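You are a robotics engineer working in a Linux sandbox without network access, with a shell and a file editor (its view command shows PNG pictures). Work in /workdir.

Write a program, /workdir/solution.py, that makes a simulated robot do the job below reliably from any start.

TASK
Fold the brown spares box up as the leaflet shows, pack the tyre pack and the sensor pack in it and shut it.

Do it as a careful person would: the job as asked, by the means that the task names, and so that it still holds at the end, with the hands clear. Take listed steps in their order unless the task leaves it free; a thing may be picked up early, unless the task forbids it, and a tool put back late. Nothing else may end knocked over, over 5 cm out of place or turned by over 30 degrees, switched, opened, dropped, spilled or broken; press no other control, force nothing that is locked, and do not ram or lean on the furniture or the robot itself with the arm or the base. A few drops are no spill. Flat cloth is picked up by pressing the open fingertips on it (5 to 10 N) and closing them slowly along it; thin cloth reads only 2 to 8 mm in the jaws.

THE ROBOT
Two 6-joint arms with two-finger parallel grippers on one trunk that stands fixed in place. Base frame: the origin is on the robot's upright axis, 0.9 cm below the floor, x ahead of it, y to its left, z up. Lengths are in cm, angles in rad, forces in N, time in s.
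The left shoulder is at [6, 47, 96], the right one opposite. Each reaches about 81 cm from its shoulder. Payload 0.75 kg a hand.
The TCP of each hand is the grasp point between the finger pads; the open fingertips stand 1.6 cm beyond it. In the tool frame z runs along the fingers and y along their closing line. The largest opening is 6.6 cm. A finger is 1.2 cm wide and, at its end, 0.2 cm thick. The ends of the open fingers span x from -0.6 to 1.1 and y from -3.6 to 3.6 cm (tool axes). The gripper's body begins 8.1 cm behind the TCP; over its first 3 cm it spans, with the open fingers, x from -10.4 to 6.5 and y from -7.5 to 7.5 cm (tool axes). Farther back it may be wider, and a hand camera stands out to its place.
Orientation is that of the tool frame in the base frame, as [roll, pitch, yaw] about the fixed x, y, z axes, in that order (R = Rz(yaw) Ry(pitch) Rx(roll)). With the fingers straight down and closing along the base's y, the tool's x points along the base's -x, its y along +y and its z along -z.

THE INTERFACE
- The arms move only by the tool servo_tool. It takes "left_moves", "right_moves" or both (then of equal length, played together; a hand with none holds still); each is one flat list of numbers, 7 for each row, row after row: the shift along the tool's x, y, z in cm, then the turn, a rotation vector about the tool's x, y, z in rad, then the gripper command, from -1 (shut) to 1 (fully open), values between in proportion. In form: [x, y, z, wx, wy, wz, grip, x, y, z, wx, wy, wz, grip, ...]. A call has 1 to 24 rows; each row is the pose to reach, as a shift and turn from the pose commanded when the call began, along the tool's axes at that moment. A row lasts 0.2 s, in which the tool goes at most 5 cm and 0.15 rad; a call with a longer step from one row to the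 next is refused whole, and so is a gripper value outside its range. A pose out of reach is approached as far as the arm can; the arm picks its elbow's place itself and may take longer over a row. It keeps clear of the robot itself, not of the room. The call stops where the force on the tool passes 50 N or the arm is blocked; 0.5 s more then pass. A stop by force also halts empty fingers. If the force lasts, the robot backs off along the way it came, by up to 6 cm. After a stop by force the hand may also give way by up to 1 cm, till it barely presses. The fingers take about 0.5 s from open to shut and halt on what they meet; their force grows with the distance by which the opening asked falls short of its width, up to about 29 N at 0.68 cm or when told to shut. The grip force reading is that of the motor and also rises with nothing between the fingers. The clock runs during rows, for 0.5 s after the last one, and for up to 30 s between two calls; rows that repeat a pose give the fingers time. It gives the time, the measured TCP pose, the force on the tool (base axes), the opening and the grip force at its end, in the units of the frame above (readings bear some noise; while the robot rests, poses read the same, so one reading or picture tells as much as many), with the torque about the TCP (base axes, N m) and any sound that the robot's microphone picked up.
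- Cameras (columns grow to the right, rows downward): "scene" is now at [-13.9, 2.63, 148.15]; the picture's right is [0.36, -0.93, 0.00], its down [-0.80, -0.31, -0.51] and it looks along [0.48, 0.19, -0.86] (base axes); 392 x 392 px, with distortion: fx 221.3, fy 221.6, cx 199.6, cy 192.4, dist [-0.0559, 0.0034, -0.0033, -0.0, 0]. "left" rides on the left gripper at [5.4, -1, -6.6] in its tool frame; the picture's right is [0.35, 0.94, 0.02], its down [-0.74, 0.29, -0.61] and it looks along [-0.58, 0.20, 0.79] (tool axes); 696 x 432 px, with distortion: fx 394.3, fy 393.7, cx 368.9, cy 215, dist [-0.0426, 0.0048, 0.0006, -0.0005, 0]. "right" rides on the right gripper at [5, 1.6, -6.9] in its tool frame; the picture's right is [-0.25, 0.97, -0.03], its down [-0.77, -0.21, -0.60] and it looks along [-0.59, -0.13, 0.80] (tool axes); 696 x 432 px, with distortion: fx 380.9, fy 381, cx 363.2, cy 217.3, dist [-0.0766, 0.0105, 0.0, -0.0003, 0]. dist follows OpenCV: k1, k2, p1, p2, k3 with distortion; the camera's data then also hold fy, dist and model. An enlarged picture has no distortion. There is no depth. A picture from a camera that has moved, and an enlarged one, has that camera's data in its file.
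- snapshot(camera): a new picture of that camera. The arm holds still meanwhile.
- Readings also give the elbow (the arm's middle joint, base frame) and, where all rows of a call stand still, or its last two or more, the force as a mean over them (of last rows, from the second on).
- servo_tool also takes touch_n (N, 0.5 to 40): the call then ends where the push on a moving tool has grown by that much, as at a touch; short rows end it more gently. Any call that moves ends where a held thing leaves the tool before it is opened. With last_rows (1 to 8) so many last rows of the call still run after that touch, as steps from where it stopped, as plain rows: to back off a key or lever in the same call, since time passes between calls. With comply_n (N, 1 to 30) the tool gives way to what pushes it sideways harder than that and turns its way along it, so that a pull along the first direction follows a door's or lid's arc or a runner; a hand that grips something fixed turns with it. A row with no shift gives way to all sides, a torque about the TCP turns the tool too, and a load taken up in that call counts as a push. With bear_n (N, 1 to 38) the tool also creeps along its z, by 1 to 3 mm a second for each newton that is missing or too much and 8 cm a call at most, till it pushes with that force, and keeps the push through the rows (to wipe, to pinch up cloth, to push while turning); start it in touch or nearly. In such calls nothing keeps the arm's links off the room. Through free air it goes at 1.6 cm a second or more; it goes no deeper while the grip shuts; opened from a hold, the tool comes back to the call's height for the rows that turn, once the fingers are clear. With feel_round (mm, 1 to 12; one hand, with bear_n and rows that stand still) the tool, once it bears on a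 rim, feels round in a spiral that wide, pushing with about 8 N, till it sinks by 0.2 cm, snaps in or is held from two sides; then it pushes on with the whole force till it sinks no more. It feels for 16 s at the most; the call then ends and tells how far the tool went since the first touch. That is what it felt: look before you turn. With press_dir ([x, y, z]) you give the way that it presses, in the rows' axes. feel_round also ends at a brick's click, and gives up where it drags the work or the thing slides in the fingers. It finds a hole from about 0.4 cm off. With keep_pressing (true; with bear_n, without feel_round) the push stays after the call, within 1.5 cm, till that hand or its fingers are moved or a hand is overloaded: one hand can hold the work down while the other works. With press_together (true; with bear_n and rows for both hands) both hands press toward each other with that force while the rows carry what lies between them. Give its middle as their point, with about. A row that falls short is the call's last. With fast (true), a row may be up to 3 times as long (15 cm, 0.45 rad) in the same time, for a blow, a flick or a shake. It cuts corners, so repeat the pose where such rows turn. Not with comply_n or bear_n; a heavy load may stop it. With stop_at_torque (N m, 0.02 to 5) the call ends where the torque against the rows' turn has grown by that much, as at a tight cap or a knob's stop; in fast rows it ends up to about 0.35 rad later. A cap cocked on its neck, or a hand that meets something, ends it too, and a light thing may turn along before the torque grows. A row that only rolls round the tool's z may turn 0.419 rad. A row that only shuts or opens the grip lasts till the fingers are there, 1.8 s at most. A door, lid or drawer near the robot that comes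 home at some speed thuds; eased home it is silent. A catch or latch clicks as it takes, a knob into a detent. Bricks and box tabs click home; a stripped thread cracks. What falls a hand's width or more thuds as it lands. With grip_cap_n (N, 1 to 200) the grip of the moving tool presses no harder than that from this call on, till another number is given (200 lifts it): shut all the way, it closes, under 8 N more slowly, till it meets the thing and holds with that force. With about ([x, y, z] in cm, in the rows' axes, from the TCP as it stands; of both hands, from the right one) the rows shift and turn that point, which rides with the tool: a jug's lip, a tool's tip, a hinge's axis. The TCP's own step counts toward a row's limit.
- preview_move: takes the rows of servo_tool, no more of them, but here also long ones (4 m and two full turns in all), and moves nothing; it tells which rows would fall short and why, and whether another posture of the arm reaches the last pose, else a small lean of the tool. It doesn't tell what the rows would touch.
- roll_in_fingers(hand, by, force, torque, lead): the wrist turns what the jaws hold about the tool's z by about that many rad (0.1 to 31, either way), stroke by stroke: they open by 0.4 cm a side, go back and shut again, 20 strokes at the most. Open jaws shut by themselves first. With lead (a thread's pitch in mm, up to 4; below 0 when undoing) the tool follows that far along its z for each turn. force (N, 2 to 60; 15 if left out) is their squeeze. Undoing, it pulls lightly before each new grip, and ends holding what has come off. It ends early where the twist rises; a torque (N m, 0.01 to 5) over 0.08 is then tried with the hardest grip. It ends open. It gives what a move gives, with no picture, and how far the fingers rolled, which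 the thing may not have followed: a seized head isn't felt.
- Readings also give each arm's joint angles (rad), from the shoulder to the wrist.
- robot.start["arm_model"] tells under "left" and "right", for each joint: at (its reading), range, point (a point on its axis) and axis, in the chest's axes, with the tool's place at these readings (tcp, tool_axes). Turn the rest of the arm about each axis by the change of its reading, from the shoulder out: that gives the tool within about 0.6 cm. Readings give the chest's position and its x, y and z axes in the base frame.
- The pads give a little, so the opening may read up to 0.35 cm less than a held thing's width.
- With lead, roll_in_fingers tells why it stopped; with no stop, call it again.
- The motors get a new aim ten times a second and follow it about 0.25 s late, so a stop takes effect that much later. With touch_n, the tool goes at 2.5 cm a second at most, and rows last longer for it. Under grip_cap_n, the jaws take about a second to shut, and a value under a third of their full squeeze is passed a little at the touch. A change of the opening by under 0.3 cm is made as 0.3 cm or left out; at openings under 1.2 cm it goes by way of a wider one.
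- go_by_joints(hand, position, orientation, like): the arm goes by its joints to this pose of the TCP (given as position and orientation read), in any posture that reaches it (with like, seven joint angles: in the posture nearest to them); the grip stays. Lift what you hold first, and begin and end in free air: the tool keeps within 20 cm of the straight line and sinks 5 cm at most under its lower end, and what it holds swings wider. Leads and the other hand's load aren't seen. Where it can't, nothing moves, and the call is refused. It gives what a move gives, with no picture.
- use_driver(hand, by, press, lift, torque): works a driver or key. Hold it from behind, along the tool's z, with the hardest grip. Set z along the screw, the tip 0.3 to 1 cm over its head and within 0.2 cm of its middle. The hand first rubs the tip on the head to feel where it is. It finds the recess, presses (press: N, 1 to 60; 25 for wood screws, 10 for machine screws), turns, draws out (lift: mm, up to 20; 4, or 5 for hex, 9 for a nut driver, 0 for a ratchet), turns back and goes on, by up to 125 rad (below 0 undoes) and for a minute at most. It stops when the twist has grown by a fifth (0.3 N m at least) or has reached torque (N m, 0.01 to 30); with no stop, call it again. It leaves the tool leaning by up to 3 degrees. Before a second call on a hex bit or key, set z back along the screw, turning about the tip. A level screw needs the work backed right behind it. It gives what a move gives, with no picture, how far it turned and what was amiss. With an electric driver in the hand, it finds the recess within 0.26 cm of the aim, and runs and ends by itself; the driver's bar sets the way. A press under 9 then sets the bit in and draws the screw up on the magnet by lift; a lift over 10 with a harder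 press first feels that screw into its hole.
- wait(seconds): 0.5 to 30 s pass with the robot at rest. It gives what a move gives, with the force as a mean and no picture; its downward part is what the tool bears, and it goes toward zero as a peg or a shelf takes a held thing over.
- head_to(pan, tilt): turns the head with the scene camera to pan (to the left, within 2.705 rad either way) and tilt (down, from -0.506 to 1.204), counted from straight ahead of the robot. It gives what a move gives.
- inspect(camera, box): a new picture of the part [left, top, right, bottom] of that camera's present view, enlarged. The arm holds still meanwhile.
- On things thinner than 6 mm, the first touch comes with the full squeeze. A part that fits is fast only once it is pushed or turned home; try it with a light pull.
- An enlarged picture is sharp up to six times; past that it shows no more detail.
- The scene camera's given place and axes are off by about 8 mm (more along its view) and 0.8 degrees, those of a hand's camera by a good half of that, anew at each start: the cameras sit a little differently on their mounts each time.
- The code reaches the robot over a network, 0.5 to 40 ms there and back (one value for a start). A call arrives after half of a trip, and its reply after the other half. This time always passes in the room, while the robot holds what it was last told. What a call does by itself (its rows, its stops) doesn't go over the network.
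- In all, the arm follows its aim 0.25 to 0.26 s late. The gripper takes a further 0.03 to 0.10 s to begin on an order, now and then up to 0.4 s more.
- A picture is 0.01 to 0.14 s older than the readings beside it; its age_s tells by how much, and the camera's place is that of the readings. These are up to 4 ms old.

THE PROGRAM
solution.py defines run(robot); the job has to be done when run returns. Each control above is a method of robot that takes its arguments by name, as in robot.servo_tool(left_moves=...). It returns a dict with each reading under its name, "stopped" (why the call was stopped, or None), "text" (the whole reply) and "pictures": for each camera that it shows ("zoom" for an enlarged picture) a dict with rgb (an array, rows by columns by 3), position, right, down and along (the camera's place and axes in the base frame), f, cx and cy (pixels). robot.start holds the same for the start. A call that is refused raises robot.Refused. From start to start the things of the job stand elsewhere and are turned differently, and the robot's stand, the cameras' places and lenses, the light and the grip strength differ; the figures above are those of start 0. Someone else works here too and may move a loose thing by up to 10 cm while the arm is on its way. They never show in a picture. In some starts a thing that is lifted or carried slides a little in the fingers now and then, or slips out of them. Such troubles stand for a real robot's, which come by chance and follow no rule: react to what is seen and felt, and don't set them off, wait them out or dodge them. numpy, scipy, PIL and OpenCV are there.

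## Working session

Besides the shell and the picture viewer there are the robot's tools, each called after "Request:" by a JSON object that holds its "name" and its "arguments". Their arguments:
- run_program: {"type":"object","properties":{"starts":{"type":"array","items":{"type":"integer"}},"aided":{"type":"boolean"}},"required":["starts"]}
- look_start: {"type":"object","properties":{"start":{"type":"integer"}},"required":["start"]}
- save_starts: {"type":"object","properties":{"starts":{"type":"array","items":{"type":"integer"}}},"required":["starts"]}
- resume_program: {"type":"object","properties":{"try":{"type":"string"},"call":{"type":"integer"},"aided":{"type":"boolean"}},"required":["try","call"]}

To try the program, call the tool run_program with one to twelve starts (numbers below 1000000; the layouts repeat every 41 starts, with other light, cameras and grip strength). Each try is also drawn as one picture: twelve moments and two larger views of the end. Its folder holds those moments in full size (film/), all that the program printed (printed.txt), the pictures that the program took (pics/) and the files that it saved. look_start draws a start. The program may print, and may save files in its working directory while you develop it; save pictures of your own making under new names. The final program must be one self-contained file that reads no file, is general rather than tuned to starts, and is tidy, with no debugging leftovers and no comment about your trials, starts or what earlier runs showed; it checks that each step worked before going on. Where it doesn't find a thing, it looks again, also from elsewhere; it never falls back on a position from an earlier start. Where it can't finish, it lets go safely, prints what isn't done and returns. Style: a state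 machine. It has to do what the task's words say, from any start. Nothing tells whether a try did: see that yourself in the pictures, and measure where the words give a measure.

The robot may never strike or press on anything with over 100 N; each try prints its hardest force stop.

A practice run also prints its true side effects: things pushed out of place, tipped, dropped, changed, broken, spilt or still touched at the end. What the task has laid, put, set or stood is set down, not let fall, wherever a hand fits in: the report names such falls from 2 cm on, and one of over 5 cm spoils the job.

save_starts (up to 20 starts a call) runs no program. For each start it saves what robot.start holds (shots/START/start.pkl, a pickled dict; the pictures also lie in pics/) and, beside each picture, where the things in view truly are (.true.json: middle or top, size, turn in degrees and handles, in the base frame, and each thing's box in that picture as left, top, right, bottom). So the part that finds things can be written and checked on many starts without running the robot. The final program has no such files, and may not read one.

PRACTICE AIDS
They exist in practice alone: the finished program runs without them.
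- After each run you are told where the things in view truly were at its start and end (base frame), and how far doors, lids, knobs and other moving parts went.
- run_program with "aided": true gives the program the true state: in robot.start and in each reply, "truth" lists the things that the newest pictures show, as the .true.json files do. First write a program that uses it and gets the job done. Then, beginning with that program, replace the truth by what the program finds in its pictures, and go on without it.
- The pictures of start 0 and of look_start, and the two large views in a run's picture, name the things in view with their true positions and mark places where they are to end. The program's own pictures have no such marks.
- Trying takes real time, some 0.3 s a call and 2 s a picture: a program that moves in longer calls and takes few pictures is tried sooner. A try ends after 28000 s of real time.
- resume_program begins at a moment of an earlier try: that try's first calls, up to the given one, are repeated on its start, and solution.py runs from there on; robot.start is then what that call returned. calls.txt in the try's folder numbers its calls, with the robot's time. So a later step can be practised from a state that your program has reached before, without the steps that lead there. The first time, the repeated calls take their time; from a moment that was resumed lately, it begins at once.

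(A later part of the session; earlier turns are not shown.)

Request:
{"name": "run_program", "arguments": {"starts": [0,1,2,5,9,10,12,13,14,15,16,18], "aided": true}}

```text
start 0: the program ran to its end; ended at 1055 s after 584 calls; force stops 0; side effects: none; picture: runs/104_start0/film.png
truly, at the start (base frame, cm): brown spares box middle [38.1, 27.9, 75.1], turned 22.0 degrees; tyre pack middle [37.5, -6.9, 75.9], turned -103.0 degrees; brown spares box inside top [38.0, 28.0, 75.2], turned 22.0 degrees; sensor pack middle [55.8, 6.5, 75.9], turned 43.0 degrees; brown spares box right back ear middle [44.4, 42.5, 75.1], turned to 0.0 degrees (shut 90.0, open 0.0); brown spares box right side middle [48.6, 32.1, 75.1], turned to -0.0 degrees (shut 90.0, open 0.0); brown spares box back wall middle [33.8, 38.4, 75.1], turned to -0.0 degrees (shut 90.0, open 0.0); brown spares box right lid wing middle [39.2, 52.5, 75.1], turned to 0.0 degrees (shut 90.0, open 0.0); brown spares box lid middle [29.8, 48.4, 75.1], turned to 0.0 degrees (shut 90.0, open 0.0); brown spares box right front ear middle [52.7, 21.6, 75.1], turned to -0.0 degrees (shut 90.0, open 0.0); brown spares box left back ear middle [23.4, 34.1, 75.1], turned to 0.0 degrees (shut 90.0, open 0.0); brown spares box front wall middle [42.3, 17.3, 75.1], turned to -0.0 degrees (shut 90.0, open 0.0); brown spares box left side middle [27.6, 23.6, 75.1], turned to 0.0 degrees (shut 90.0, open 0.0); brown spares box wall top middle [43.4, 14.6, 75.1], turned to -0.0 degrees (shut 90.0, open 0.0); brown spares box left lid wing middle [20.2, 44.9, 75.1], turned to 0.0 degrees (shut 90.0, open 0.0); brown spares box lid flap middle [26.0, 58.0, 75.1], turned to 0.0 degrees (shut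 90.0, open 0.0)
truly, at the end (base frame, cm): brown spares box middle [41.1, -7.1, 75.1], turned 1.0 degrees; tyre pack middle [38.5, -7.0, 76.2], turned -89.0 degrees; brown spares box inside top [41.1, -6.9, 75.2], turned 1.0 degrees; sensor pack middle [62.5, -2.1, 75.9], turned 51.0 degrees; brown spares box wall top middle [41.2, -15.4, 80.4], turned to 83.7 degrees (shut 90.0, open 0.0); brown spares box inner wall middle [41.2, -15.0, 77.8], turned to 95.5 degrees (shut 90.0, open 0.0); brown spares box lid flap middle [40.9, 6.7, 96.4], turned to 57.5 degrees (shut 90.0, open 0.0)
truly, parts that move: brown spares box right back ear turns from 90 (shut) to 0 (open) degrees: 0 at the start, -22.3 to 153.1 on the way, 90.9 at the end; brown spares box right side turns from 90 (shut) to 0 (open) degrees: -0 at the start, -0 to 144.3 on the way, 88.9 at the end; brown spares box back wall turns from 90 (shut) to 0 (open) degrees: -0 at the start, -3.1 to 90.1 on the way, 45.4 at the end; brown spares box right lid wing turns from 90 (shut) to 0 (open) degrees: 0 at the start, 0 to 165.6 on the way, 98.5 at the end; brown spares box lid turns from 90 (shut) to 0 (open) degrees: 0 at the start, 0 to 70.3 on the way, 34.1 at the end; brown spares box right front ear turns from 90 (shut) to 0 (open) degrees: -0 at the start, -22.3 to 138.3 on the way, 89.6 at the end; brown spares box left back ear turns from 90 (shut) to 0 (open) degrees: 0 at the start, -25.5 to 153.7 on the way, 90.4 at the end; brown spares box front wall turns from 90 (shut) to 0 (open) degrees: -0 at the start, -0 to 91.2 on the way, 89.5 at the end

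start 1: the program ran to its end; ended at 1127 s after 617 calls; force stops 0; side effects: none; picture: runs/104_start1/film.png
truly, at the start (base frame, cm): brown spares box middle [46.5, 9.9, 74.0], turned -9.0 degrees; tyre pack middle [38.0, -14.6, 74.7], turned -71.0 degrees; brown spares box inside top [46.6, 10.0, 74.1], turned -9.0 degrees; sensor pack middle [33.5, -27.1, 74.7], turned -150.0 degrees; brown spares box inner wall middle [43.9, -7.2, 74.0], turned to -0.0 degrees (shut 90.0, open 0.0); brown spares box wall top middle [44.3, -4.3, 74.0], turned to -0.0 degrees (shut 90.0, open 0.0); brown spares box front wall middle [44.8, -1.3, 74.0], turned to -0.0 degrees (shut 90.0, open 0.0); brown spares box left front ear middle [33.6, 0.5, 74.0], turned to -0.0 degrees (shut 90.0, open 0.0); brown spares box right front ear middle [56.0, -3.0, 74.0], turned to -0.0 degrees (shut 90.0, open 0.0); brown spares box left side middle [35.4, 11.6, 74.0], turned to 0.0 degrees (shut 90.0, open 0.0); brown spares box left back ear middle [37.1, 22.7, 74.0], turned to 0.0 degrees (shut 90.0, open 0.0); brown spares box right side middle [57.7, 8.1, 74.0], turned to -0.0 degrees (shut 90.0, open 0.0); brown spares box back wall middle [48.3, 21.0, 74.0], turned to -0.0 degrees (shut 90.0, open 0.0); brown spares box left lid wing middle [39.9, 33.6, 74.0], turned to 0.0 degrees (shut 90.0, open 0.0)
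truly, at the end (base frame, cm): brown spares box middle [39.7, -2.7, 74.0], turned 5.0 degrees; tyre pack middle [36.9, -2.8, 75.0], turned -86.0 degrees; sensor pack middle [42.8, -2.0, 75.0], turned -85.0 degrees
truly, parts that move: brown spares box inner wall turns from 90 (shut) to 0 (open) degrees: -0 at the start, -0 to 109.7 on the way, 95.9 at the end; brown spares box wall top turns from 90 (shut) to 0 (open) degrees: -0 at the start, -0 to 102 on the way, 83.3 at the end; brown spares box front wall turns from 90 (shut) to 0 (open) degrees: -0 at the start, -0 to 91.1 on the way, 89.5 at the end; brown spares box left front ear turns from 90 (shut) to 0 (open) degrees: -0 at the start, -21.2 to 148 on the way, 89.6 at the end; brown spares box right front ear turns from 90 (shut) to 0 (open) degrees: -0 at the start, -22.6 to 138.4 on the way, 89.6 at the end; brown spares box left side turns from 90 (shut) to 0 (open) degrees: 0 at the start, 0 to 143.8 on the way, 89.3 at the end; brown spares box left back ear turns from 90 (shut) to 0 (open) degrees: 0 at the start, -21.1 to 161.1 on the way, 90 at the end; brown spares box right side turns from 90 (shut) to 0 (open) degrees: -0 at the start, -0 to 144.4 on the way, 89.3 at the end

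start 2: the program ran to its end; ended at 1236 s after 703 calls; force stops 0; side effects: none; picture: runs/104_start2/film.png
truly, at the start (base frame, cm): brown spares box middle [30.7, 18.8, 75.0], turned 6.0 degrees; tyre pack middle [48.1, -8.4, 75.7], turned 109.0 degrees; brown spares box inside top [30.7, 18.9, 75.2], turned 6.0 degrees; sensor pack middle [36.5, -4.9, 75.8], turned 66.0 degrees; brown spares box inner wall middle [32.5, 1.6, 75.0], turned to -0.0 degrees (shut 90.0, open 0.0); brown spares box wall top middle [32.2, 4.5, 75.0], turned to -0.0 degrees (shut 90.0, open 0.0); brown spares box front wall middle [31.9, 7.5, 75.0], turned to -0.0 degrees (shut 90.0, open 0.0); brown spares box right back ear middle [40.8, 31.1, 75.0], turned to 0.0 degrees (shut 90.0, open 0.0); spares box leaflet middle [60.7, 25.9, 88.1], turned -86.0 degrees; brown spares box right lid wing middle [38.6, 42.2, 75.0], turned to 0.0 degrees (shut 90.0, open 0.0); brown spares box right front ear middle [43.1, 8.7, 75.0], turned to -0.0 degrees (shut 90.0, open 0.0); brown spares box back wall middle [29.6, 30.0, 75.0], turned to -0.0 degrees (shut 90.0, open 0.0); brown spares box left front ear middle [20.7, 6.4, 75.0], turned to -0.0 degrees (shut 90.0, open 0.0); brown spares box lid middle [28.4, 40.8, 75.0], turned to 0.0 degrees (shut 90.0, open 0.0); brown spares box right side middle [42.0, 19.9, 75.0], turned to -0.0 degrees (shut 90.0, open 0.0); brown spares box lid flap middle [27.4, 51.0, 75.0], turned to 0.0 degrees (shut 90.0, open 0.0)
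truly, at the end (base frame, cm): brown spares box middle [39.4, -8.0, 75.0], turned 15.0 degrees; brown spares box wall top middle [41.5, -16.1, 80.4], turned to 84.1 degrees (shut 90.0, open 0.0); brown spares box front wall middle [41.6, -16.4, 77.7], turned to 89.5 degrees (shut 90.0, open 0.0); spares box leaflet middle [61.3, 26.0, 88.1], turned -85.0 degrees; brown spares box inner wall middle [41.4, -15.7, 77.8], turned to 95.1 degrees (shut 90.0, open 0.0); brown spares box lid flap middle [41.3, -15.3, 78.1], turned to 87.2 degrees (shut 90.0, open 0.0)
truly, parts that move: brown spares box inner wall turns from 90 (shut) to 0 (open) degrees: -0 at the start, -0 to 112.3 on the way, 95.1 at the end; brown spares box wall top turns from 90 (shut) to 0 (open) degrees: -0 at the start, -0 to 108.3 on the way, 84.1 at the end; brown spares box front wall turns from 90 (shut) to 0 (open) degrees: -0 at the start, -0 to 90.3 on the way, 89.5 at the end; brown spares box right back ear turns from 90 (shut) to 0 (open) degrees: 0 at the start, -12.7 to 148.7 on the way, 89.6 at the end; brown spares box right lid wing turns from 90 (shut) to 0 (open) degrees: 0 at the start, 0 to 160.4 on the way, 95.1 at the end; brown spares box right front ear turns from 90 (shut) to 0 (open) degrees: -0 at the start, -12.7 to 138.4 on the way, 89.6 at the end; brown spares box back wall turns from 90 (shut) to 0 (open) degrees: -0 at the start, -3.2 to 90.5 on the way, 87.7 at the end; brown spares box left front ear turns from 90 (shut) to 0 (open) degrees: -0 at the start, -27.9 to 147.3 on the way, 89.6 at the end

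start 5: the program ran to its end; ended at 1075 s after 620 calls; force stops 0; side effects: none; picture: runs/104_start5/film.png
truly, at the start (base frame, cm): brown spares box middle [38.3, 27.9, 74.4], turned 14.0 degrees; tyre pack middle [55.2, -0.5, 75.1], turned -55.0 degrees; brown spares box inside top [38.2, 28.1, 74.6], turned 14.0 degrees; sensor pack middle [48.1, -4.3, 75.1], turned 80.0 degrees; brown spares box back wall middle [35.5, 38.9, 74.4], turned to -0.0 degrees (shut 90.0, open 0.0); brown spares box right back ear middle [46.5, 41.6, 74.4], turned to 0.0 degrees (shut 90.0, open 0.0); brown spares box right side middle [49.2, 30.6, 74.4], turned to -0.0 degrees (shut 90.0, open 0.0); brown spares box lid middle [32.9, 49.4, 74.4], turned to 0.0 degrees (shut 90.0, open 0.0); brown spares box right lid wing middle [42.8, 52.2, 74.4], turned to 0.0 degrees (shut 90.0, open 0.0); brown spares box left back ear middle [24.6, 36.1, 74.4], turned to 0.0 degrees (shut 90.0, open 0.0); brown spares box left side middle [27.3, 25.2, 74.4], turned to -0.0 degrees (shut 90.0, open 0.0); brown spares box inner wall middle [42.4, 11.2, 74.4], turned to -0.0 degrees (shut 90.0, open 0.0); brown spares box left lid wing middle [22.9, 47.3, 74.4], turned to 0.0 degrees (shut 90.0, open 0.0); brown spares box left front ear middle [30.0, 14.3, 74.4], turned to -0.0 degrees (shut 90.0, open 0.0); brown spares box front wall middle [41.0, 16.9, 74.4], turned to -0.0 degrees (shut 90.0, open 0.0); brown spares box wall top middle [41.7, 14.0, 74.4], turned to -0.0 degrees (shut 90.0, open 0.0)
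truly, at the end (base frame, cm): brown spares box middle [44.0, -2.9, 74.4], turned 5.0 degrees; tyre pack middle [58.1, -9.2, 75.1], turned -58.0 degrees; brown spares box inside top [44.0, -2.7, 74.6], turned 5.0 degrees; sensor pack middle [64.0, -22.5, 75.1], turned 16.0 degrees; brown spares box lid flap middle [42.7, 10.5, 95.8], turned to 56.0 degrees (shut 90.0, open 0.0); brown spares box lid middle [42.7, 10.8, 86.3], turned to 34.9 degrees (shut 90.0, open 0.0); brown spares box left lid wing middle [34.9, 8.1, 86.9], turned to 94.0 degrees (shut 90.0, open 0.0)
truly, parts that move: brown spares box back wall turns from 90 (shut) to 0 (open) degrees: -0 at the start, -3.2 to 90.2 on the way, 45.6 at the end; brown spares box right back ear turns from 90 (shut) to 0 (open) degrees: 0 at the start, -14.8 to 153.1 on the way, 90.6 at the end; brown spares box right side turns from 90 (shut) to 0 (open) degrees: -0 at the start, -0 to 141.8 on the way, 89 at the end; brown spares box lid turns from 90 (shut) to 0 (open) degrees: 0 at the start, 0 to 69.7 on the way, 34.9 at the end; brown spares box right lid wing turns from 90 (shut) to 0 (open) degrees: 0 at the start, 0 to 165.3 on the way, 98.3 at the end; brown spares box left back ear turns from 90 (shut) to 0 (open) degrees: 0 at the start, -22.1 to 153.1 on the way, 91.4 at the end; brown spares box left side turns from 90 (shut) to 0 (open) degrees: -0 at the start, -0 to 144.1 on the way, 89 at the end; brown spares box inner wall turns from 90 (shut) to 0 (open) degrees: -0 at the start, -0 to 112 on the way, 95.2 at the end

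start 9: the program ran to its end; ended at 1125 s after 631 calls; force stops 0; side effects: none; picture: runs/104_start9/film.png
truly, at the start (base frame, cm): brown spares box middle [38.7, 4.1, 74.6], turned 15.0 degrees; tyre pack middle [52.1, -16.0, 75.3], turned 43.0 degrees; brown spares box inside top [38.6, 4.3, 74.7], turned 15.0 degrees; sensor pack middle [45.8, -27.7, 75.4], turned 82.0 degrees; brown spares box back wall middle [35.8, 15.1, 74.6], turned to -0.0 degrees (shut 90.0, open 0.0); brown spares box left back ear middle [24.9, 12.2, 74.6], turned to 0.0 degrees (shut 90.0, open 0.0); brown spares box left side middle [27.7, 1.3, 74.6], turned to -0.0 degrees (shut 90.0, open 0.0); brown spares box lid middle [33.1, 25.5, 74.6], turned to 0.0 degrees (shut 90.0, open 0.0); brown spares box right back ear middle [46.8, 17.9, 74.6], turned to 0.0 degrees (shut 90.0, open 0.0); brown spares box left lid wing middle [23.1, 23.3, 74.6], turned to 0.0 degrees (shut 90.0, open 0.0); brown spares box right side middle [49.6, 7.0, 74.6], turned to 0.0 degrees (shut 90.0, open 0.0); brown spares box right lid wing middle [42.9, 28.5, 74.6], turned to 0.0 degrees (shut 90.0, open 0.0); brown spares box inner wall middle [43.0, -12.6, 74.6], turned to -0.0 degrees (shut 90.0, open 0.0); brown spares box left front ear middle [30.6, -9.6, 74.6], turned to -0.0 degrees (shut 90.0, open 0.0); brown spares box front wall middle [41.5, -6.8, 74.6], turned to -0.0 degrees (shut 90.0, open 0.0); brown spares box wall top middle [42.3, -9.7, 74.6], turned to -0.0 degrees (shut 90.0, open 0.0)
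truly, at the end (base frame, cm): brown spares box middle [40.8, -2.1, 74.6], turned 11.0 degrees; brown spares box inside top [40.8, -2.0, 74.7], turned 11.0 degrees; spares box leaflet middle [64.1, 29.8, 87.7], turned -82.0 degrees
truly, parts that move: brown spares box back wall turns from 90 (shut) to 0 (open) degrees: -0 at the start, -3.1 to 90.5 on the way, 87.6 at the end; brown spares box left back ear turns from 90 (shut) to 0 (open) degrees: 0 at the start, -23.3 to 167.2 on the way, 89.7 at the end; brown spares box left side turns from 90 (shut) to 0 (open) degrees: -0 at the start, -0 to 144.6 on the way, 89.2 at the end; brown spares box lid turns from 90 (shut) to 0 (open) degrees: 0 at the start, 0 to 91.3 on the way, 91.3 at the end; brown spares box right back ear turns from 90 (shut) to 0 (open) degrees: 0 at the start, -21.1 to 147.8 on the way, 89.5 at the end; brown spares box left lid wing turns from 90 (shut) to 0 (open) degrees: 0 at the start, 0 to 160.1 on the way, 94.9 at the end; brown spares box right side turns from 90 (shut) to 0 (open) degrees: 0 at the start, 0 to 143.8 on the way, 89.2 at the end; brown spares box right lid wing turns from 90 (shut) to 0 (open) degrees: 0 at the start, 0 to 164 on the way, 97.4 at the end

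start 10: the program ran to its end; ended at 405 s after 293 calls; force stops 0; side effects: none; picture: runs/104_start10/film.png
truly, at the start (base frame, cm): brown spares box middle [27.5, 10.9, 73.6], turned 4.0 degrees; tyre pack middle [39.8, -25.6, 74.3], turned -67.0 degrees; brown spares box inside top [27.5, 11.1, 73.7], turned 4.0 degrees; sensor pack middle [52.7, -5.4, 74.4], turned 99.0 degrees; brown spares box right side middle [38.8, 11.8, 73.6], turned to -0.0 degrees (shut 90.0, open 0.0); brown spares box back wall middle [26.7, 22.2, 73.6], turned to -0.0 degrees (shut 90.0, open 0.0); brown spares box right back ear middle [37.9, 23.0, 73.6], turned to 0.0 degrees (shut 90.0, open 0.0); brown spares box front wall middle [28.4, -0.4, 73.6], turned to -0.0 degrees (shut 90.0, open 0.0); brown spares box right front ear middle [39.6, 0.5, 73.6], turned to -0.0 degrees (shut 90.0, open 0.0); brown spares box wall top middle [28.6, -3.4, 73.6], turned to -0.0 degrees (shut 90.0, open 0.0); brown spares box lid middle [25.9, 33.0, 73.6], turned to 0.0 degrees (shut 90.0, open 0.0); brown spares box right lid wing middle [36.1, 34.1, 73.6], turned to 0.0 degrees (shut 90.0, open 0.0); spares box leaflet middle [59.6, 25.7, 86.7], turned -85.0 degrees; brown spares box inner wall middle [28.8, -6.3, 73.6], turned to -0.0 degrees (shut 90.0, open 0.0); brown spares box lid flap middle [25.1, 43.3, 73.6], turned to 0.0 degrees (shut 90.0, open 0.0)
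truly, at the end (base frame, cm): brown spares box middle [38.3, -14.8, 73.6], turned 3.0 degrees; tyre pack middle [61.9, -32.3, 74.3], turned -165.0 degrees; brown spares box inside top [38.3, -14.6, 73.7], turned 3.0 degrees; sensor pack middle [63.0, -21.8, 74.4], turned 24.0 degrees; brown spares box inner wall middle [39.2, -32.0, 73.6], turned to -0.0 degrees (shut 90.0, open 0.0); brown spares box wall top middle [39.1, -29.1, 73.6], turned to 0.0 degrees (shut 90.0, open 0.0); brown spares box left front ear middle [27.6, -26.7, 73.6], turned to 0.1 degrees (shut 90.0, open 0.0); brown spares box front wall middle [38.9, -26.1, 73.6], turned to 0.0 degrees (shut 90.0, open 0.0); brown spares box lid flap middle [36.6, 15.4, 82.5], turned to 1.3 degrees (shut 90.0, open 0.0); spares box leaflet middle [59.6, 25.7, 86.7], turned -85.0 degrees; brown spares box right front ear middle [50.2, -25.4, 73.6], turned to 0.0 degrees (shut 90.0, open 0.0); brown spares box left side middle [27.0, -15.4, 73.6], turned to 0.1 degrees (shut 90.0, open 0.0)
truly, parts that move: brown spares box right side turns from 90 (shut) to 0 (open) degrees: -0 at the start, -0 to -0 on the way, 0 at the end; brown spares box back wall turns from 90 (shut) to 0 (open) degrees: -0 at the start, -0 to -0 on the way, -0 at the end; brown spares box right back ear turns from 90 (shut) to 0 (open) degrees: 0 at the start, 0 to 0.1 on the way, 0.1 at the end; brown spares box front wall turns from 90 (shut) to 0 (open) degrees: -0 at the start, -0 to -0 on the way, 0 at the end; brown spares box right front ear turns from 90 (shut) to 0 (open) degrees: -0 at the start, -0 to -0 on the way, 0 at the end; brown spares box wall top turns from 90 (shut) to 0 (open) degrees: -0 at the start, -0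 to -0 on the way, 0 at the end; brown spares box lid turns from 90 (shut) to 0 (open) degrees: 0 at the start, 0 to 69.6 on the way, 28.6 at the end; brown spares box right lid wing turns from 90 (shut) to 0 (open) degrees: 0 at the start, 0 to 0 on the way, 0 at the end

start 12: the program ran to its end; ended at 494 s after 367 calls; force stops 0; side effects: none; picture: runs/104_start12/film.png
truly, at the start (base frame, cm): brown spares box middle [49.3, 21.4, 73.3], turned -15.0 degrees; tyre pack middle [47.6, -21.9, 74.0], turned 15.0 degrees; brown spares box inside top [49.3, 21.6, 73.4], turned -15.0 degrees; sensor pack middle [34.5, -0.1, 74.0], turned 176.0 degrees; brown spares box inner wall middle [44.8, 4.7, 73.3], turned to -0.0 degrees (shut 90.0, open 0.0); brown spares box wall top middle [45.6, 7.6, 73.3], turned to -0.0 degrees (shut 90.0, open 0.0); brown spares box left front ear middle [35.4, 13.5, 73.3], turned to -0.0 degrees (shut 90.0, open 0.0); brown spares box left side middle [38.3, 24.3, 73.3], turned to -0.0 degrees (shut 90.0, open 0.0); brown spares box front wall middle [46.3, 10.5, 73.3], turned to -0.0 degrees (shut 90.0, open 0.0); brown spares box left back ear middle [41.3, 35.2, 73.3], turned to 0.0 degrees (shut 90.0, open 0.0); brown spares box back wall middle [52.2, 32.4, 73.3], turned to -0.0 degrees (shut 90.0, open 0.0); brown spares box right front ear middle [57.3, 7.6, 73.3], turned to -0.0 degrees (shut 90.0, open 0.0); brown spares box left lid wing middle [45.2, 45.8, 73.3], turned to 0.0 degrees (shut 90.0, open 0.0); brown spares box right side middle [60.2, 18.5, 73.3], turned to -0.0 degrees (shut 90.0, open 0.0); brown spares box lid middle [55.0, 42.8, 73.3], turned to 0.0 degrees (shut 90.0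, open 0.0); brown spares box right back ear middle [63.1, 29.4, 73.3], turned to 0.0 degrees (shut 90.0, open 0.0)
truly, at the end (base frame, cm): brown spares box middle [39.4, -7.9, 73.3], turned -10.0 degrees; tyre pack middle [54.2, -33.7, 74.0], turned 15.0 degrees; brown spares box inside top [39.4, -7.8, 73.5], turned -10.0 degrees; sensor pack middle [59.0, -24.7, 74.0], turned -157.0 degrees; brown spares box lid flap middle [44.6, 21.6, 82.5], turned to 1.4 degrees (shut 90.0, open 0.0); brown spares box inner wall middle [36.3, -24.9, 73.3], turned to 0.0 degrees (shut 90.0, open 0.0); brown spares box wall top middle [36.9, -22.0, 73.3], turned to 0.0 degrees (shut 90.0, open 0.0); brown spares box front wall middle [37.4, -19.1, 73.3], turned to 0.0 degrees (shut 90.0, open 0.0); brown spares box left lid wing middle [33.0, 14.9, 77.5], turned to 0.0 degrees (shut 90.0, open 0.0); brown spares box left front ear middle [26.3, -17.0, 73.3], turned to 0.0 degrees (shut 90.0, open 0.0); brown spares box right front ear middle [48.5, -21.0, 73.3], turned to 0.0 degrees (shut 90.0, open 0.0)
truly, parts that move: brown spares box inner wall turns from 90 (shut) to 0 (open) degrees: -0 at the start, -0 to -0 on the way, 0 at the end; brown spares box wall top turns from 90 (shut) to 0 (open) degrees: -0 at the start, -0 to -0 on the way, 0 at the end; brown spares box left front ear turns from 90 (shut) to 0 (open) degrees: -0 at the start, -0 to -0 on the way, 0 at the end; brown spares box left side turns from 90 (shut) to 0 (open) degrees: -0 at the start, -0 to -0 on the way, 0 at the end; brown spares box front wall turns from 90 (shut) to 0 (open) degrees: -0 at the start, -0 to 0.1 on the way, 0 at the end; brown spares box left back ear turns from 90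 (shut) to 0 (open) degrees: 0 at the start, 0 to 0.1 on the way, 0 at the end; brown spares box back wall turns from 90 (shut) to 0 (open) degrees: -0 at the start, -0 to -0 on the way, -0 at the end; brown spares box right front ear turns from 90 (shut) to 0 (open) degrees: -0 at the start, -0 to -0 on the way, 0 at the end

start 13: the program ran to its end; ended at 1109 s after 607 calls; force stops 0; side effects: none; picture: runs/104_start13/film.png
truly, at the start (base frame, cm): brown spares box middle [32.4, 9.2, 73.2], turned -16.0 degrees; tyre pack middle [50.4, -21.5, 74.0], turned -26.0 degrees; brown spares box inside top [32.5, 9.4, 73.3], turned -16.0 degrees; sensor pack middle [30.5, -18.0, 73.9], turned 65.0 degrees; brown spares box inner wall middle [27.7, -7.4, 73.2], turned to -0.0 degrees (shut 90.0, open 0.0); brown spares box left side middle [21.5, 12.3, 73.2], turned to -0.0 degrees (shut 90.0, open 0.0); brown spares box wall top middle [28.5, -4.6, 73.2], turned to -0.0 degrees (shut 90.0, open 0.0); brown spares box right front ear middle [40.2, -4.7, 73.2], turned to -0.0 degrees (shut 90.0, open 0.0); brown spares box front wall middle [29.3, -1.7, 73.2], turned to -0.0 degrees (shut 90.0, open 0.0); brown spares box back wall middle [35.5, 20.1, 73.2], turned to -0.0 degrees (shut 90.0, open 0.0); brown spares box left back ear middle [24.6, 23.1, 73.2], turned to 0.0 degrees (shut 90.0, open 0.0); brown spares box right side middle [43.3, 6.1, 73.2], turned to -0.0 degrees (shut 90.0, open 0.0); brown spares box right back ear middle [46.3, 17.0, 73.2], turned to 0.0 degrees (shut 90.0, open 0.0); brown spares box lid middle [38.4, 30.5, 73.2], turned to 0.0 degrees (shut 90.0, open 0.0); brown spares box left lid wing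 middle [28.6, 33.6, 73.2], turned to 0.0 degrees (shut 90.0, open 0.0); brown spares box right lid wing middle [48.4, 28.0, 73.2], turned to 0.0 degrees (shut 90.0, open 0.0)
truly, at the end (base frame, cm): brown spares box middle [41.1, -8.0, 73.2], turned 8.0 degrees; brown spares box inside top [41.1, -7.9, 73.3], turned 8.0 degrees; brown spares box wall top middle [42.2, -16.3, 78.5], turned to 81.6 degrees (shut 90.0, open 0.0); brown spares box front wall middle [42.2, -16.6, 75.8], turned to 89.5 degrees (shut 90.0, open 0.0); brown spares box inner wall middle [42.1, -15.9, 75.9], turned to 97.6 degrees (shut 90.0, open 0.0); brown spares box lid flap middle [42.1, -15.5, 76.1], turned to 86.8 degrees (shut 90.0, open 0.0); brown spares box right front ear middle [47.9, -15.5, 75.8], turned to 89.6 degrees (shut 90.0, open 0.0)
truly, parts that move: brown spares box inner wall turns from 90 (shut) to 0 (open) degrees: -0 at the start, -0 to 112.7 on the way, 97.6 at the end; brown spares box left side turns from 90 (shut) to 0 (open) degrees: -0 at the start, -0.1 to 146.2 on the way, 89.4 at the end; brown spares box wall top turns from 90 (shut) to 0 (open) degrees: -0 at the start, -0 to 102.3 on the way, 81.6 at the end; brown spares box right front ear turns from 90 (shut) to 0 (open) degrees: -0 at the start, -18.2 to 140.1 on the way, 89.6 at the end; brown spares box front wall turns from 90 (shut) to 0 (open) degrees: -0 at the start, -0 to 91.6 on the way, 89.5 at the end; brown spares box back wall turns from 90 (shut) to 0 (open) degrees: -0 at the start, -3 to 90.5 on the way, 87.7 at the end; brown spares box left back ear turns from 90 (shut) to 0 (open) degrees: 0 at the start, -27.9 to 153.6 on the way, 90 at the end; brown spares box right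 side turns from 90 (shut) to 0 (open) degrees: -0 at the start, -0 to 142.8 on the way, 89.4 at the end

start 14: the program ran to its end; ended at 1177 s after 676 calls; force stops 0; side effects: none; picture: runs/104_start14/film.png
truly, at the start (base frame, cm): brown spares box middle [35.5, 11.8, 73.5], turned -8.0 degrees; tyre pack middle [54.0, -3.7, 74.2], turned 147.0 degrees; brown spares box inside top [35.6, 11.9, 73.6], turned -8.0 degrees; sensor pack middle [29.5, -18.6, 74.2], turned -178.0 degrees; brown spares box inner wall middle [33.1, -5.3, 73.5], turned to -0.0 degrees (shut 90.0, open 0.0); brown spares box wall top middle [33.6, -2.4, 73.5], turned to -0.0 degrees (shut 90.0, open 0.0); brown spares box right front ear middle [45.2, -0.9, 73.5], turned to -0.0 degrees (shut 90.0, open 0.0); brown spares box front wall middle [34.0, 0.6, 73.5], turned to -0.0 degrees (shut 90.0, open 0.0); brown spares box left side middle [24.3, 13.4, 73.5], turned to -0.0 degrees (shut 90.0, open 0.0); brown spares box back wall middle [37.1, 23.0, 73.5], turned to -0.0 degrees (shut 90.0, open 0.0); brown spares box left back ear middle [25.9, 24.5, 73.5], turned to 0.0 degrees (shut 90.0, open 0.0); brown spares box right side middle [46.8, 10.2, 73.5], turned to -0.0 degrees (shut 90.0, open 0.0); brown spares box left front ear middle [22.8, 2.2, 73.5], turned to -0.0 degrees (shut 90.0, open 0.0); brown spares box right back ear middle [48.3, 21.3, 73.5], turned to 0.0 degrees (shut 90.0, open 0.0); brown spares box lid middle [38.6, 33.7, 73.5], turned to 0.0 degrees (shut 90.0, open 0.0); brown spares box left lid wing middle [28.5, 35.5, 73.5], turned to 0.0 degrees (shut 90.0, open 0.0)
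truly, at the end (base frame, cm): brown spares box middle [35.8, -10.1, 73.5], turned 5.0 degrees; brown spares box inside top [35.8, -9.9, 73.6], turned 5.0 degrees; sensor pack middle [38.8, -9.8, 74.5], turned -84.0 degrees; brown spares box wall top middle [36.6, -18.4, 78.8], turned to 84.1 degrees (shut 90.0, open 0.0); brown spares box front wall middle [36.6, -18.7, 76.1], turned to 89.5 degrees (shut 90.0, open 0.0); brown spares box inner wall middle [36.5, -18.0, 76.2], turned to 95.0 degrees (shut 90.0, open 0.0); brown spares box lid flap middle [36.5, -17.6, 76.4], turned to 87.0 degrees (shut 90.0, open 0.0); brown spares box right front ear middle [42.3, -17.9, 76.2], turned to 89.6 degrees (shut 90.0, open 0.0)
truly, parts that move: brown spares box inner wall turns from 90 (shut) to 0 (open) degrees: -0 at the start, -0 to 115 on the way, 95 at the end; brown spares box wall top turns from 90 (shut) to 0 (open) degrees: -0 at the start, -0 to 105.1 on the way, 84.1 at the end; brown spares box right front ear turns from 90 (shut) to 0 (open) degrees: -0 at the start, -21.4 to 140.5 on the way, 89.6 at the end; brown spares box front wall turns from 90 (shut) to 0 (open) degrees: -0 at the start, -0 to 91.5 on the way, 89.5 at the end; brown spares box left side turns from 90 (shut) to 0 (open) degrees: -0 at the start, -0 to 146.5 on the way, 89.4 at the end; brown spares box back wall turns from 90 (shut) to 0 (open) degrees: -0 at the start, -3.2 to 90.5 on the way, 87.7 at the end; brown spares box left back ear turns from 90 (shut) to 0 (open) degrees: 0 at the start, -27.9 to 155 on the way, 89.5 at the end; brown spares box right side turns from 90 (shut) to 0 (open) degrees: -0 at the start, -0 to 143.9 on the way, 89.4 at the end

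start 15: the program ran to its end; ended at 1077 s after 595 calls; force stops 0; side effects: none; picture: runs/104_start15/film.png
truly, at the start (base frame, cm): brown spares box middle [36.1, 11.3, 75.0], turned -2.0 degrees; tyre pack middle [46.7, -19.3, 75.7], turned 137.0 degrees; brown spares box inside top [36.1, 11.5, 75.2], turned -2.0 degrees; sensor pack middle [57.9, -11.5, 75.8], turned 85.0 degrees; brown spares box back wall middle [36.5, 22.6, 75.0], turned to -0.0 degrees (shut 90.0, open 0.0); brown spares box right back ear middle [47.8, 22.2, 75.0], turned to 0.0 degrees (shut 90.0, open 0.0); brown spares box left back ear middle [25.2, 22.9, 75.0], turned to 0.0 degrees (shut 90.0, open 0.0); brown spares box lid middle [36.8, 33.4, 75.0], turned to 0.0 degrees (shut 90.0, open 0.0); brown spares box right side middle [47.4, 10.9, 75.0], turned to -0.0 degrees (shut 90.0, open 0.0); brown spares box left side middle [24.8, 11.7, 75.0], turned to -0.0 degrees (shut 90.0, open 0.0); brown spares box right lid wing middle [47.1, 33.4, 75.0], turned to 0.0 degrees (shut 90.0, open 0.0); brown spares box left lid wing middle [26.6, 34.1, 75.0], turned to 0.0 degrees (shut 90.0, open 0.0); brown spares box front wall middle [35.7, 0.0, 75.0], turned to -0.0 degrees (shut 90.0, open 0.0); brown spares box right front ear middle [47.0, -0.3, 75.0], turned to -0.0 degrees (shut 90.0, open 0.0); brown spares box inner wall middle [35.5, -6.0, 75.0], turned to -0.0 degrees (shut 90.0, open 0.0); brown spares box wall top middle [35.6, -3.0, 75.0], turned to -0.0 degrees (shut 90.0, open 0.0)
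truly, at the end (base frame, cm): brown spares box middle [40.2, -7.1, 75.0], turned -4.0 degrees; brown spares box inside top [40.2, -6.9, 75.2], turned -4.0 degrees; brown spares box wall top middle [39.7, -15.4, 80.4], turned to 83.1 degrees (shut 90.0, open 0.0); brown spares box front wall middle [39.7, -15.7, 77.7], turned to 89.5 degrees (shut 90.0, open 0.0); brown spares box inner wall middle [39.7, -15.0, 77.8], turned to 96.0 degrees (shut 90.0, open 0.0); brown spares box lid flap middle [39.7, -14.6, 78.1], turned to 87.4 degrees (shut 90.0, open 0.0)
truly, parts that move: brown spares box back wall turns from 90 (shut) to 0 (open) degrees: -0 at the start, -3.2 to 90.5 on the way, 87.6 at the end; brown spares box right back ear turns from 90 (shut) to 0 (open) degrees: 0 at the start, -12.1 to 147.9 on the way, 89.6 at the end; brown spares box left back ear turns from 90 (shut) to 0 (open) degrees: 0 at the start, -21 to 154.7 on the way, 89.6 at the end; brown spares box lid turns from 90 (shut) to 0 (open) degrees: 0 at the start, 0 to 92.3 on the way, 92.3 at the end; brown spares box right side turns from 90 (shut) to 0 (open) degrees: -0 at the start, -0 to 140.5 on the way, 89.3 at the end; brown spares box left side turns from 90 (shut) to 0 (open) degrees: -0 at the start, -0.1 to 143.7 on the way, 89.3 at the end; brown spares box right lid wing turns from 90 (shut) to 0 (open) degrees: 0 at the start, 0 to 162.6 on the way, 96.4 at the end; brown spares box left lid wing turns from 90 (shut) to 0 (open) degrees: 0 at the start, 0 to 161.6 on the way, 96 at the end

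start 16: the program ran to its end; ended at 1118 s after 614 calls; force stops 0; side effects: none; picture: runs/104_start16/film.png
truly, at the start (base frame, cm): brown spares box middle [31.4, 7.1, 73.5], turned 5.0 degrees; tyre pack middle [24.4, -21.5, 74.2], turned 13.0 degrees; brown spares box inside top [31.4, 7.3, 73.6], turned 5.0 degrees; sensor pack middle [49.6, -15.2, 74.3], turned 137.0 degrees; brown spares box inner wall middle [33.0, -10.1, 73.5], turned to -0.0 degrees (shut 90.0, open 0.0); brown spares box wall top middle [32.8, -7.2, 73.5], turned to -0.0 degrees (shut 90.0, open 0.0); brown spares box right side middle [42.7, 8.1, 73.5], turned to -0.0 degrees (shut 90.0, open 0.0); brown spares box front wall middle [32.5, -4.2, 73.5], turned to -0.0 degrees (shut 90.0, open 0.0); brown spares box right front ear middle [43.7, -3.1, 73.5], turned to -0.0 degrees (shut 90.0, open 0.0); brown spares box back wall middle [30.4, 18.4, 73.5], turned to -0.0 degrees (shut 90.0, open 0.0); brown spares box left side middle [20.2, 6.1, 73.5], turned to -0.0 degrees (shut 90.0, open 0.0); brown spares box right back ear middle [41.7, 19.4, 73.5], turned to 0.0 degrees (shut 90.0, open 0.0); brown spares box left front ear middle [21.2, -5.1, 73.5], turned to -0.0 degrees (shut 90.0, open 0.0); brown spares box lid middle [29.4, 29.1, 73.5], turned to 0.0 degrees (shut 90.0, open 0.0); brown spares box right lid wing middle [39.6, 30.4, 73.5], turned to 0.0 degrees (shut 90.0, open 0.0); spares box leaflet middle [65.9, 17.7, 86.6], turned -90.0 degrees
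truly, at the end (base frame, cm): brown spares box middle [41.0, -8.8, 73.5], turned 3.0 degrees; brown spares box inside top [41.0, -8.7, 73.6], turned 3.0 degrees; brown spares box wall top middle [41.4, -17.2, 78.8], turned to 83.3 degrees (shut 90.0, open 0.0); brown spares box left front ear middle [35.6, -17.4, 76.2], turned to 89.6 degrees (shut 90.0, open 0.0); brown spares box front wall middle [41.4, -17.5, 76.2], turned to 89.5 degrees (shut 90.0, open 0.0); brown spares box inner wall middle [41.3, -16.8, 76.3], turned to 95.9 degrees (shut 90.0, open 0.0); brown spares box lid flap middle [41.3, -16.4, 76.6], turned to 87.5 degrees (shut 90.0, open 0.0); brown spares box right front ear middle [47.1, -16.9, 76.2], turned to 89.6 degrees (shut 90.0, open 0.0)
truly, parts that move: brown spares box inner wall turns from 90 (shut) to 0 (open) degrees: -0 at the start, -0 to 107.9 on the way, 95.9 at the end; brown spares box wall top turns from 90 (shut) to 0 (open) degrees: -0 at the start, -0 to 102.6 on the way, 83.3 at the end; brown spares box right side turns from 90 (shut) to 0 (open) degrees: -0 at the start, -0 to 143.5 on the way, 89.3 at the end; brown spares box front wall turns from 90 (shut) to 0 (open) degrees: -0 at the start, -0 to 91.7 on the way, 89.5 at the end; brown spares box right front ear turns from 90 (shut) to 0 (open) degrees: -0 at the start, -20.4 to 139.9 on the way, 89.6 at the end; brown spares box back wall turns from 90 (shut) to 0 (open) degrees: -0 at the start, -2.6 to 90.5 on the way, 87.9 at the end; brown spares box left side turns from 90 (shut) to 0 (open) degrees: -0 at the start, -0 to 144.1 on the way, 89.3 at the end; brown spares box right back ear turns from 90 (shut) to 0 (open) degrees: 0 at the start, -20.3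 to 155.5 on the way, 91.8 at the end

start 18: the program ran to its end; ended at 956 s after 518 calls; force stops 0; side effects: none; picture: runs/104_start18/film.png
truly, at the start (base frame, cm): brown spares box middle [39.9, 3.4, 74.7], turned 6.0 degrees; tyre pack middle [34.4, -36.0, 75.5], turned -93.0 degrees; brown spares box inside top [39.8, 3.5, 74.9], turned 6.0 degrees; sensor pack middle [40.4, -24.4, 75.4], turned 104.0 degrees; brown spares box back wall middle [38.7, 14.6, 74.7], turned to -0.0 degrees (shut 90.0, open 0.0); brown spares box left side middle [28.6, 2.2, 74.7], turned to 0.0 degrees (shut 90.0, open 0.0); brown spares box left back ear middle [27.5, 13.4, 74.7], turned to 0.0 degrees (shut 90.0, open 0.0); brown spares box right side middle [51.1, 4.5, 74.7], turned to -0.0 degrees (shut 90.0, open 0.0); brown spares box front wall middle [41.0, -7.9, 74.7], turned to -0.0 degrees (shut 90.0, open 0.0); brown spares box left front ear middle [29.8, -9.0, 74.7], turned to -0.0 degrees (shut 90.0, open 0.0); brown spares box right back ear middle [49.9, 15.7, 74.7], turned to 0.0 degrees (shut 90.0, open 0.0); brown spares box lid middle [37.6, 25.4, 74.7], turned to 0.0 degrees (shut 90.0, open 0.0); brown spares box left lid wing middle [27.4, 24.7, 74.7], turned to 0.0 degrees (shut 90.0, open 0.0); brown spares box wall top middle [41.3, -10.9, 74.7], turned to -0.0 degrees (shut 90.0, open 0.0); brown spares box inner wall middle [41.6, -13.8, 74.7], turned to -0.0 degrees (shut 90.0, open 0.0); brown spares box right front ear middle [52.2, -6.7, 74.7], turned to -0.0 degrees (shut 90.0, open 0.0)
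truly, at the end (base frame, cm): brown spares box middle [40.5, -6.5, 74.7], turned 0.0 degrees; tyre pack middle [34.4, -36.0, 75.5], turned -93.0 degrees; brown spares box inside top [40.5, -6.4, 74.9], turned 0.0 degrees; sensor pack middle [44.8, -36.7, 75.4], turned 16.0 degrees; brown spares box wall top middle [40.4, -14.9, 80.1], turned to 83.1 degrees (shut 90.0, open 0.0); brown spares box left front ear middle [34.7, -14.8, 77.4], turned to 89.6 degrees (shut 90.0, open 0.0); brown spares box front wall middle [40.4, -15.2, 77.4], turned to 89.5 degrees (shut 90.0, open 0.0); brown spares box lid flap middle [40.6, 8.5, 95.8], turned to 58.5 degrees (shut 90.0, open 0.0); brown spares box inner wall middle [40.4, -14.5, 77.5], turned to 96.1 degrees (shut 90.0, open 0.0); brown spares box right front ear middle [46.2, -14.9, 77.4], turned to 89.6 degrees (shut 90.0, open 0.0); brown spares box lid middle [40.6, 8.0, 86.3], turned to 31.0 degrees (shut 90.0, open 0.0)
truly, parts that move: brown spares box back wall turns from 90 (shut) to 0 (open) degrees: -0 at the start, -2.3 to 89.6 on the way, 44.4 at the end; brown spares box left side turns from 90 (shut) to 0 (open) degrees: 0 at the start, 0 to 147.7 on the way, 88.9 at the end; brown spares box left back ear turns from 90 (shut) to 0 (open) degrees: 0 at the start, -32 to 156.2 on the way, 93.4 at the end; brown spares box right side turns from 90 (shut) to 0 (open) degrees: -0 at the start, -0 to 143.4 on the way, 88.9 at the end; brown spares box front wall turns from 90 (shut) to 0 (open) degrees: -0 at the start, -0 to 92.2 on the way, 89.5 at the end; brown spares box left front ear turns from 90 (shut) to 0 (open) degrees: -0 at the start, -32 to 149.4 on the way, 89.6 at the end; brown spares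 box right back ear turns from 90 (shut) to 0 (open) degrees: 0 at the start, -19.9 to 155 on the way, 92 at the end; brown spares box lid turns from 90 (shut) to 0 (open) degrees: 0 at the start, 0 to 70.7 on the way, 31 at the end
```

```bash
cd /workdir && dev/o 12 0 | head -30; ls runs | tail -15; wc -l src/*
```

```text
== 104_start0
== 104_start1
== 104_start10
== 104_start12
== 104_start13
== 104_start14
== 104_start15
== 104_start16
== 104_start18
== 104_start2
== 104_start5
== 104_start9
101_start10
102_start1
103_start1
104_start0
104_start1
104_start10
104_start12
104_start13
104_start14
104_start15
104_start16
104_start18
104_start2
104_start5
104_start9
   118 src/a_head.py
   170 src/b_arm.py
   168 src/c_box.py
   289 src/d_see.py
   134 src/e_room.py
   273 src/f_rig.py
    95 src/g_calib.py
   498 src/h_scripts.py
   161 src/i_plan.py
   349 src/j_job.py
  2255 total
```

```bash
cd /workdir && for s in 0 5 18 1; do echo "== $s"; tail -n 14 runs/104_start$s/out.txt | cut -c1-230; done
```

```text
== 0
#566 clear: the hands have no room for the next step
#569 > pack s[63. -2.]
#569 clear: the hands have no room for the next step
#572 > pack s[63. -2.]
#572 clear: the hands have no room for the next step
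#575 > pack s[63. -2.]
#575 clear: the hands have no room for the next step
#578 > pack s[63. -2.]
#578 clear: the hands have no room for the next step
#581 > pack s[63. -2.]
#581 clear: the hands have no room for the next step
#584 > pack s[63. -2.]
#584 Stopped, because "pack" was tried too often. Not done: shut, sensor pack.
#584 sim 1034 real 1052 cpu 104
== 5
#411 FW=26 WT=66(60) > roll
#439   MSG ['heard: click, click']
#446 nS=87 fS=90 fF=83(90) FW=91 WT=80 IW=98 > near wing
#462 nW=94 LID=8 > far wing
#478 nB=86 fW=101 LID=4 at 42.5 -10.0 0 > shift 44 -4 6
#490 at 43.8 -3.9 6 > near back ear
#508 nB=94 at 43.8 -3.3 6 > lid
#528 LID=32 > back wall lift
#545 BW=27 LID=27 > flap
#566 FL=53 BW=12 LID=35 at 43.6 -3.2 6 > back wall
#583 BW=46 > pack t[ 64. -15.]
#620 > pack False
#620 Stopped, because the tyre pack is nowhere to be seen. Not done: shut, tyre pack, sensor pack.
#620 sim 1074 real 1044 cpu 91
== 18
#473 pack: the tyre pack has moved
#478 > pack t[ 34. -36.]
#481 pack: the tyre pack has moved
#486 > pack t[ 34. -36.]
#489 pack: the tyre pack has moved
#494 > pack t[ 34. -36.]
#497 pack: the tyre pack has moved
#502 > pack t[ 34. -36.]
#505 pack: the tyre pack has moved
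#510 > pack t[ 34. -36.]
#513 pack: the tyre pack has moved
#518 > pack t[ 34. -36.]
#518 Stopped, because "pack" was tried too often. Not done: shut, tyre pack, sensor pack.
#518 sim 954 real 933 cpu 81
== 1
#431 nS=87 fS=90 fF=82(90) FW=90 WT=80 IW=98 > near wing
#447 nW=93 LID=12 > far wing
#463 nB=86(82) fW=98 LID=3 at 40.7 -11.0 -1 > near back ear
#481 nB=98 > lid
#501 LID=32 > shift 40 -2 6
#513 at 39.9 -1.9 7 > back wall lift
#530 BW=31 > flap
#551 FL=62(55) BW=17 at 39.7 -1.5 6 > back wall
#568 BW=46 LID=36 > pack t[ 39. -41.]
#581 > pack s[ 29. -36.]
#594 > shut
#617 The box is folded, packed and shut.
#617 nB=99(90) nW=85(92) FL=87 BW=88 LID=93 at 40.1 -2.3 6 > None False
#617 sim 1124 real 1112 cpu 91
```

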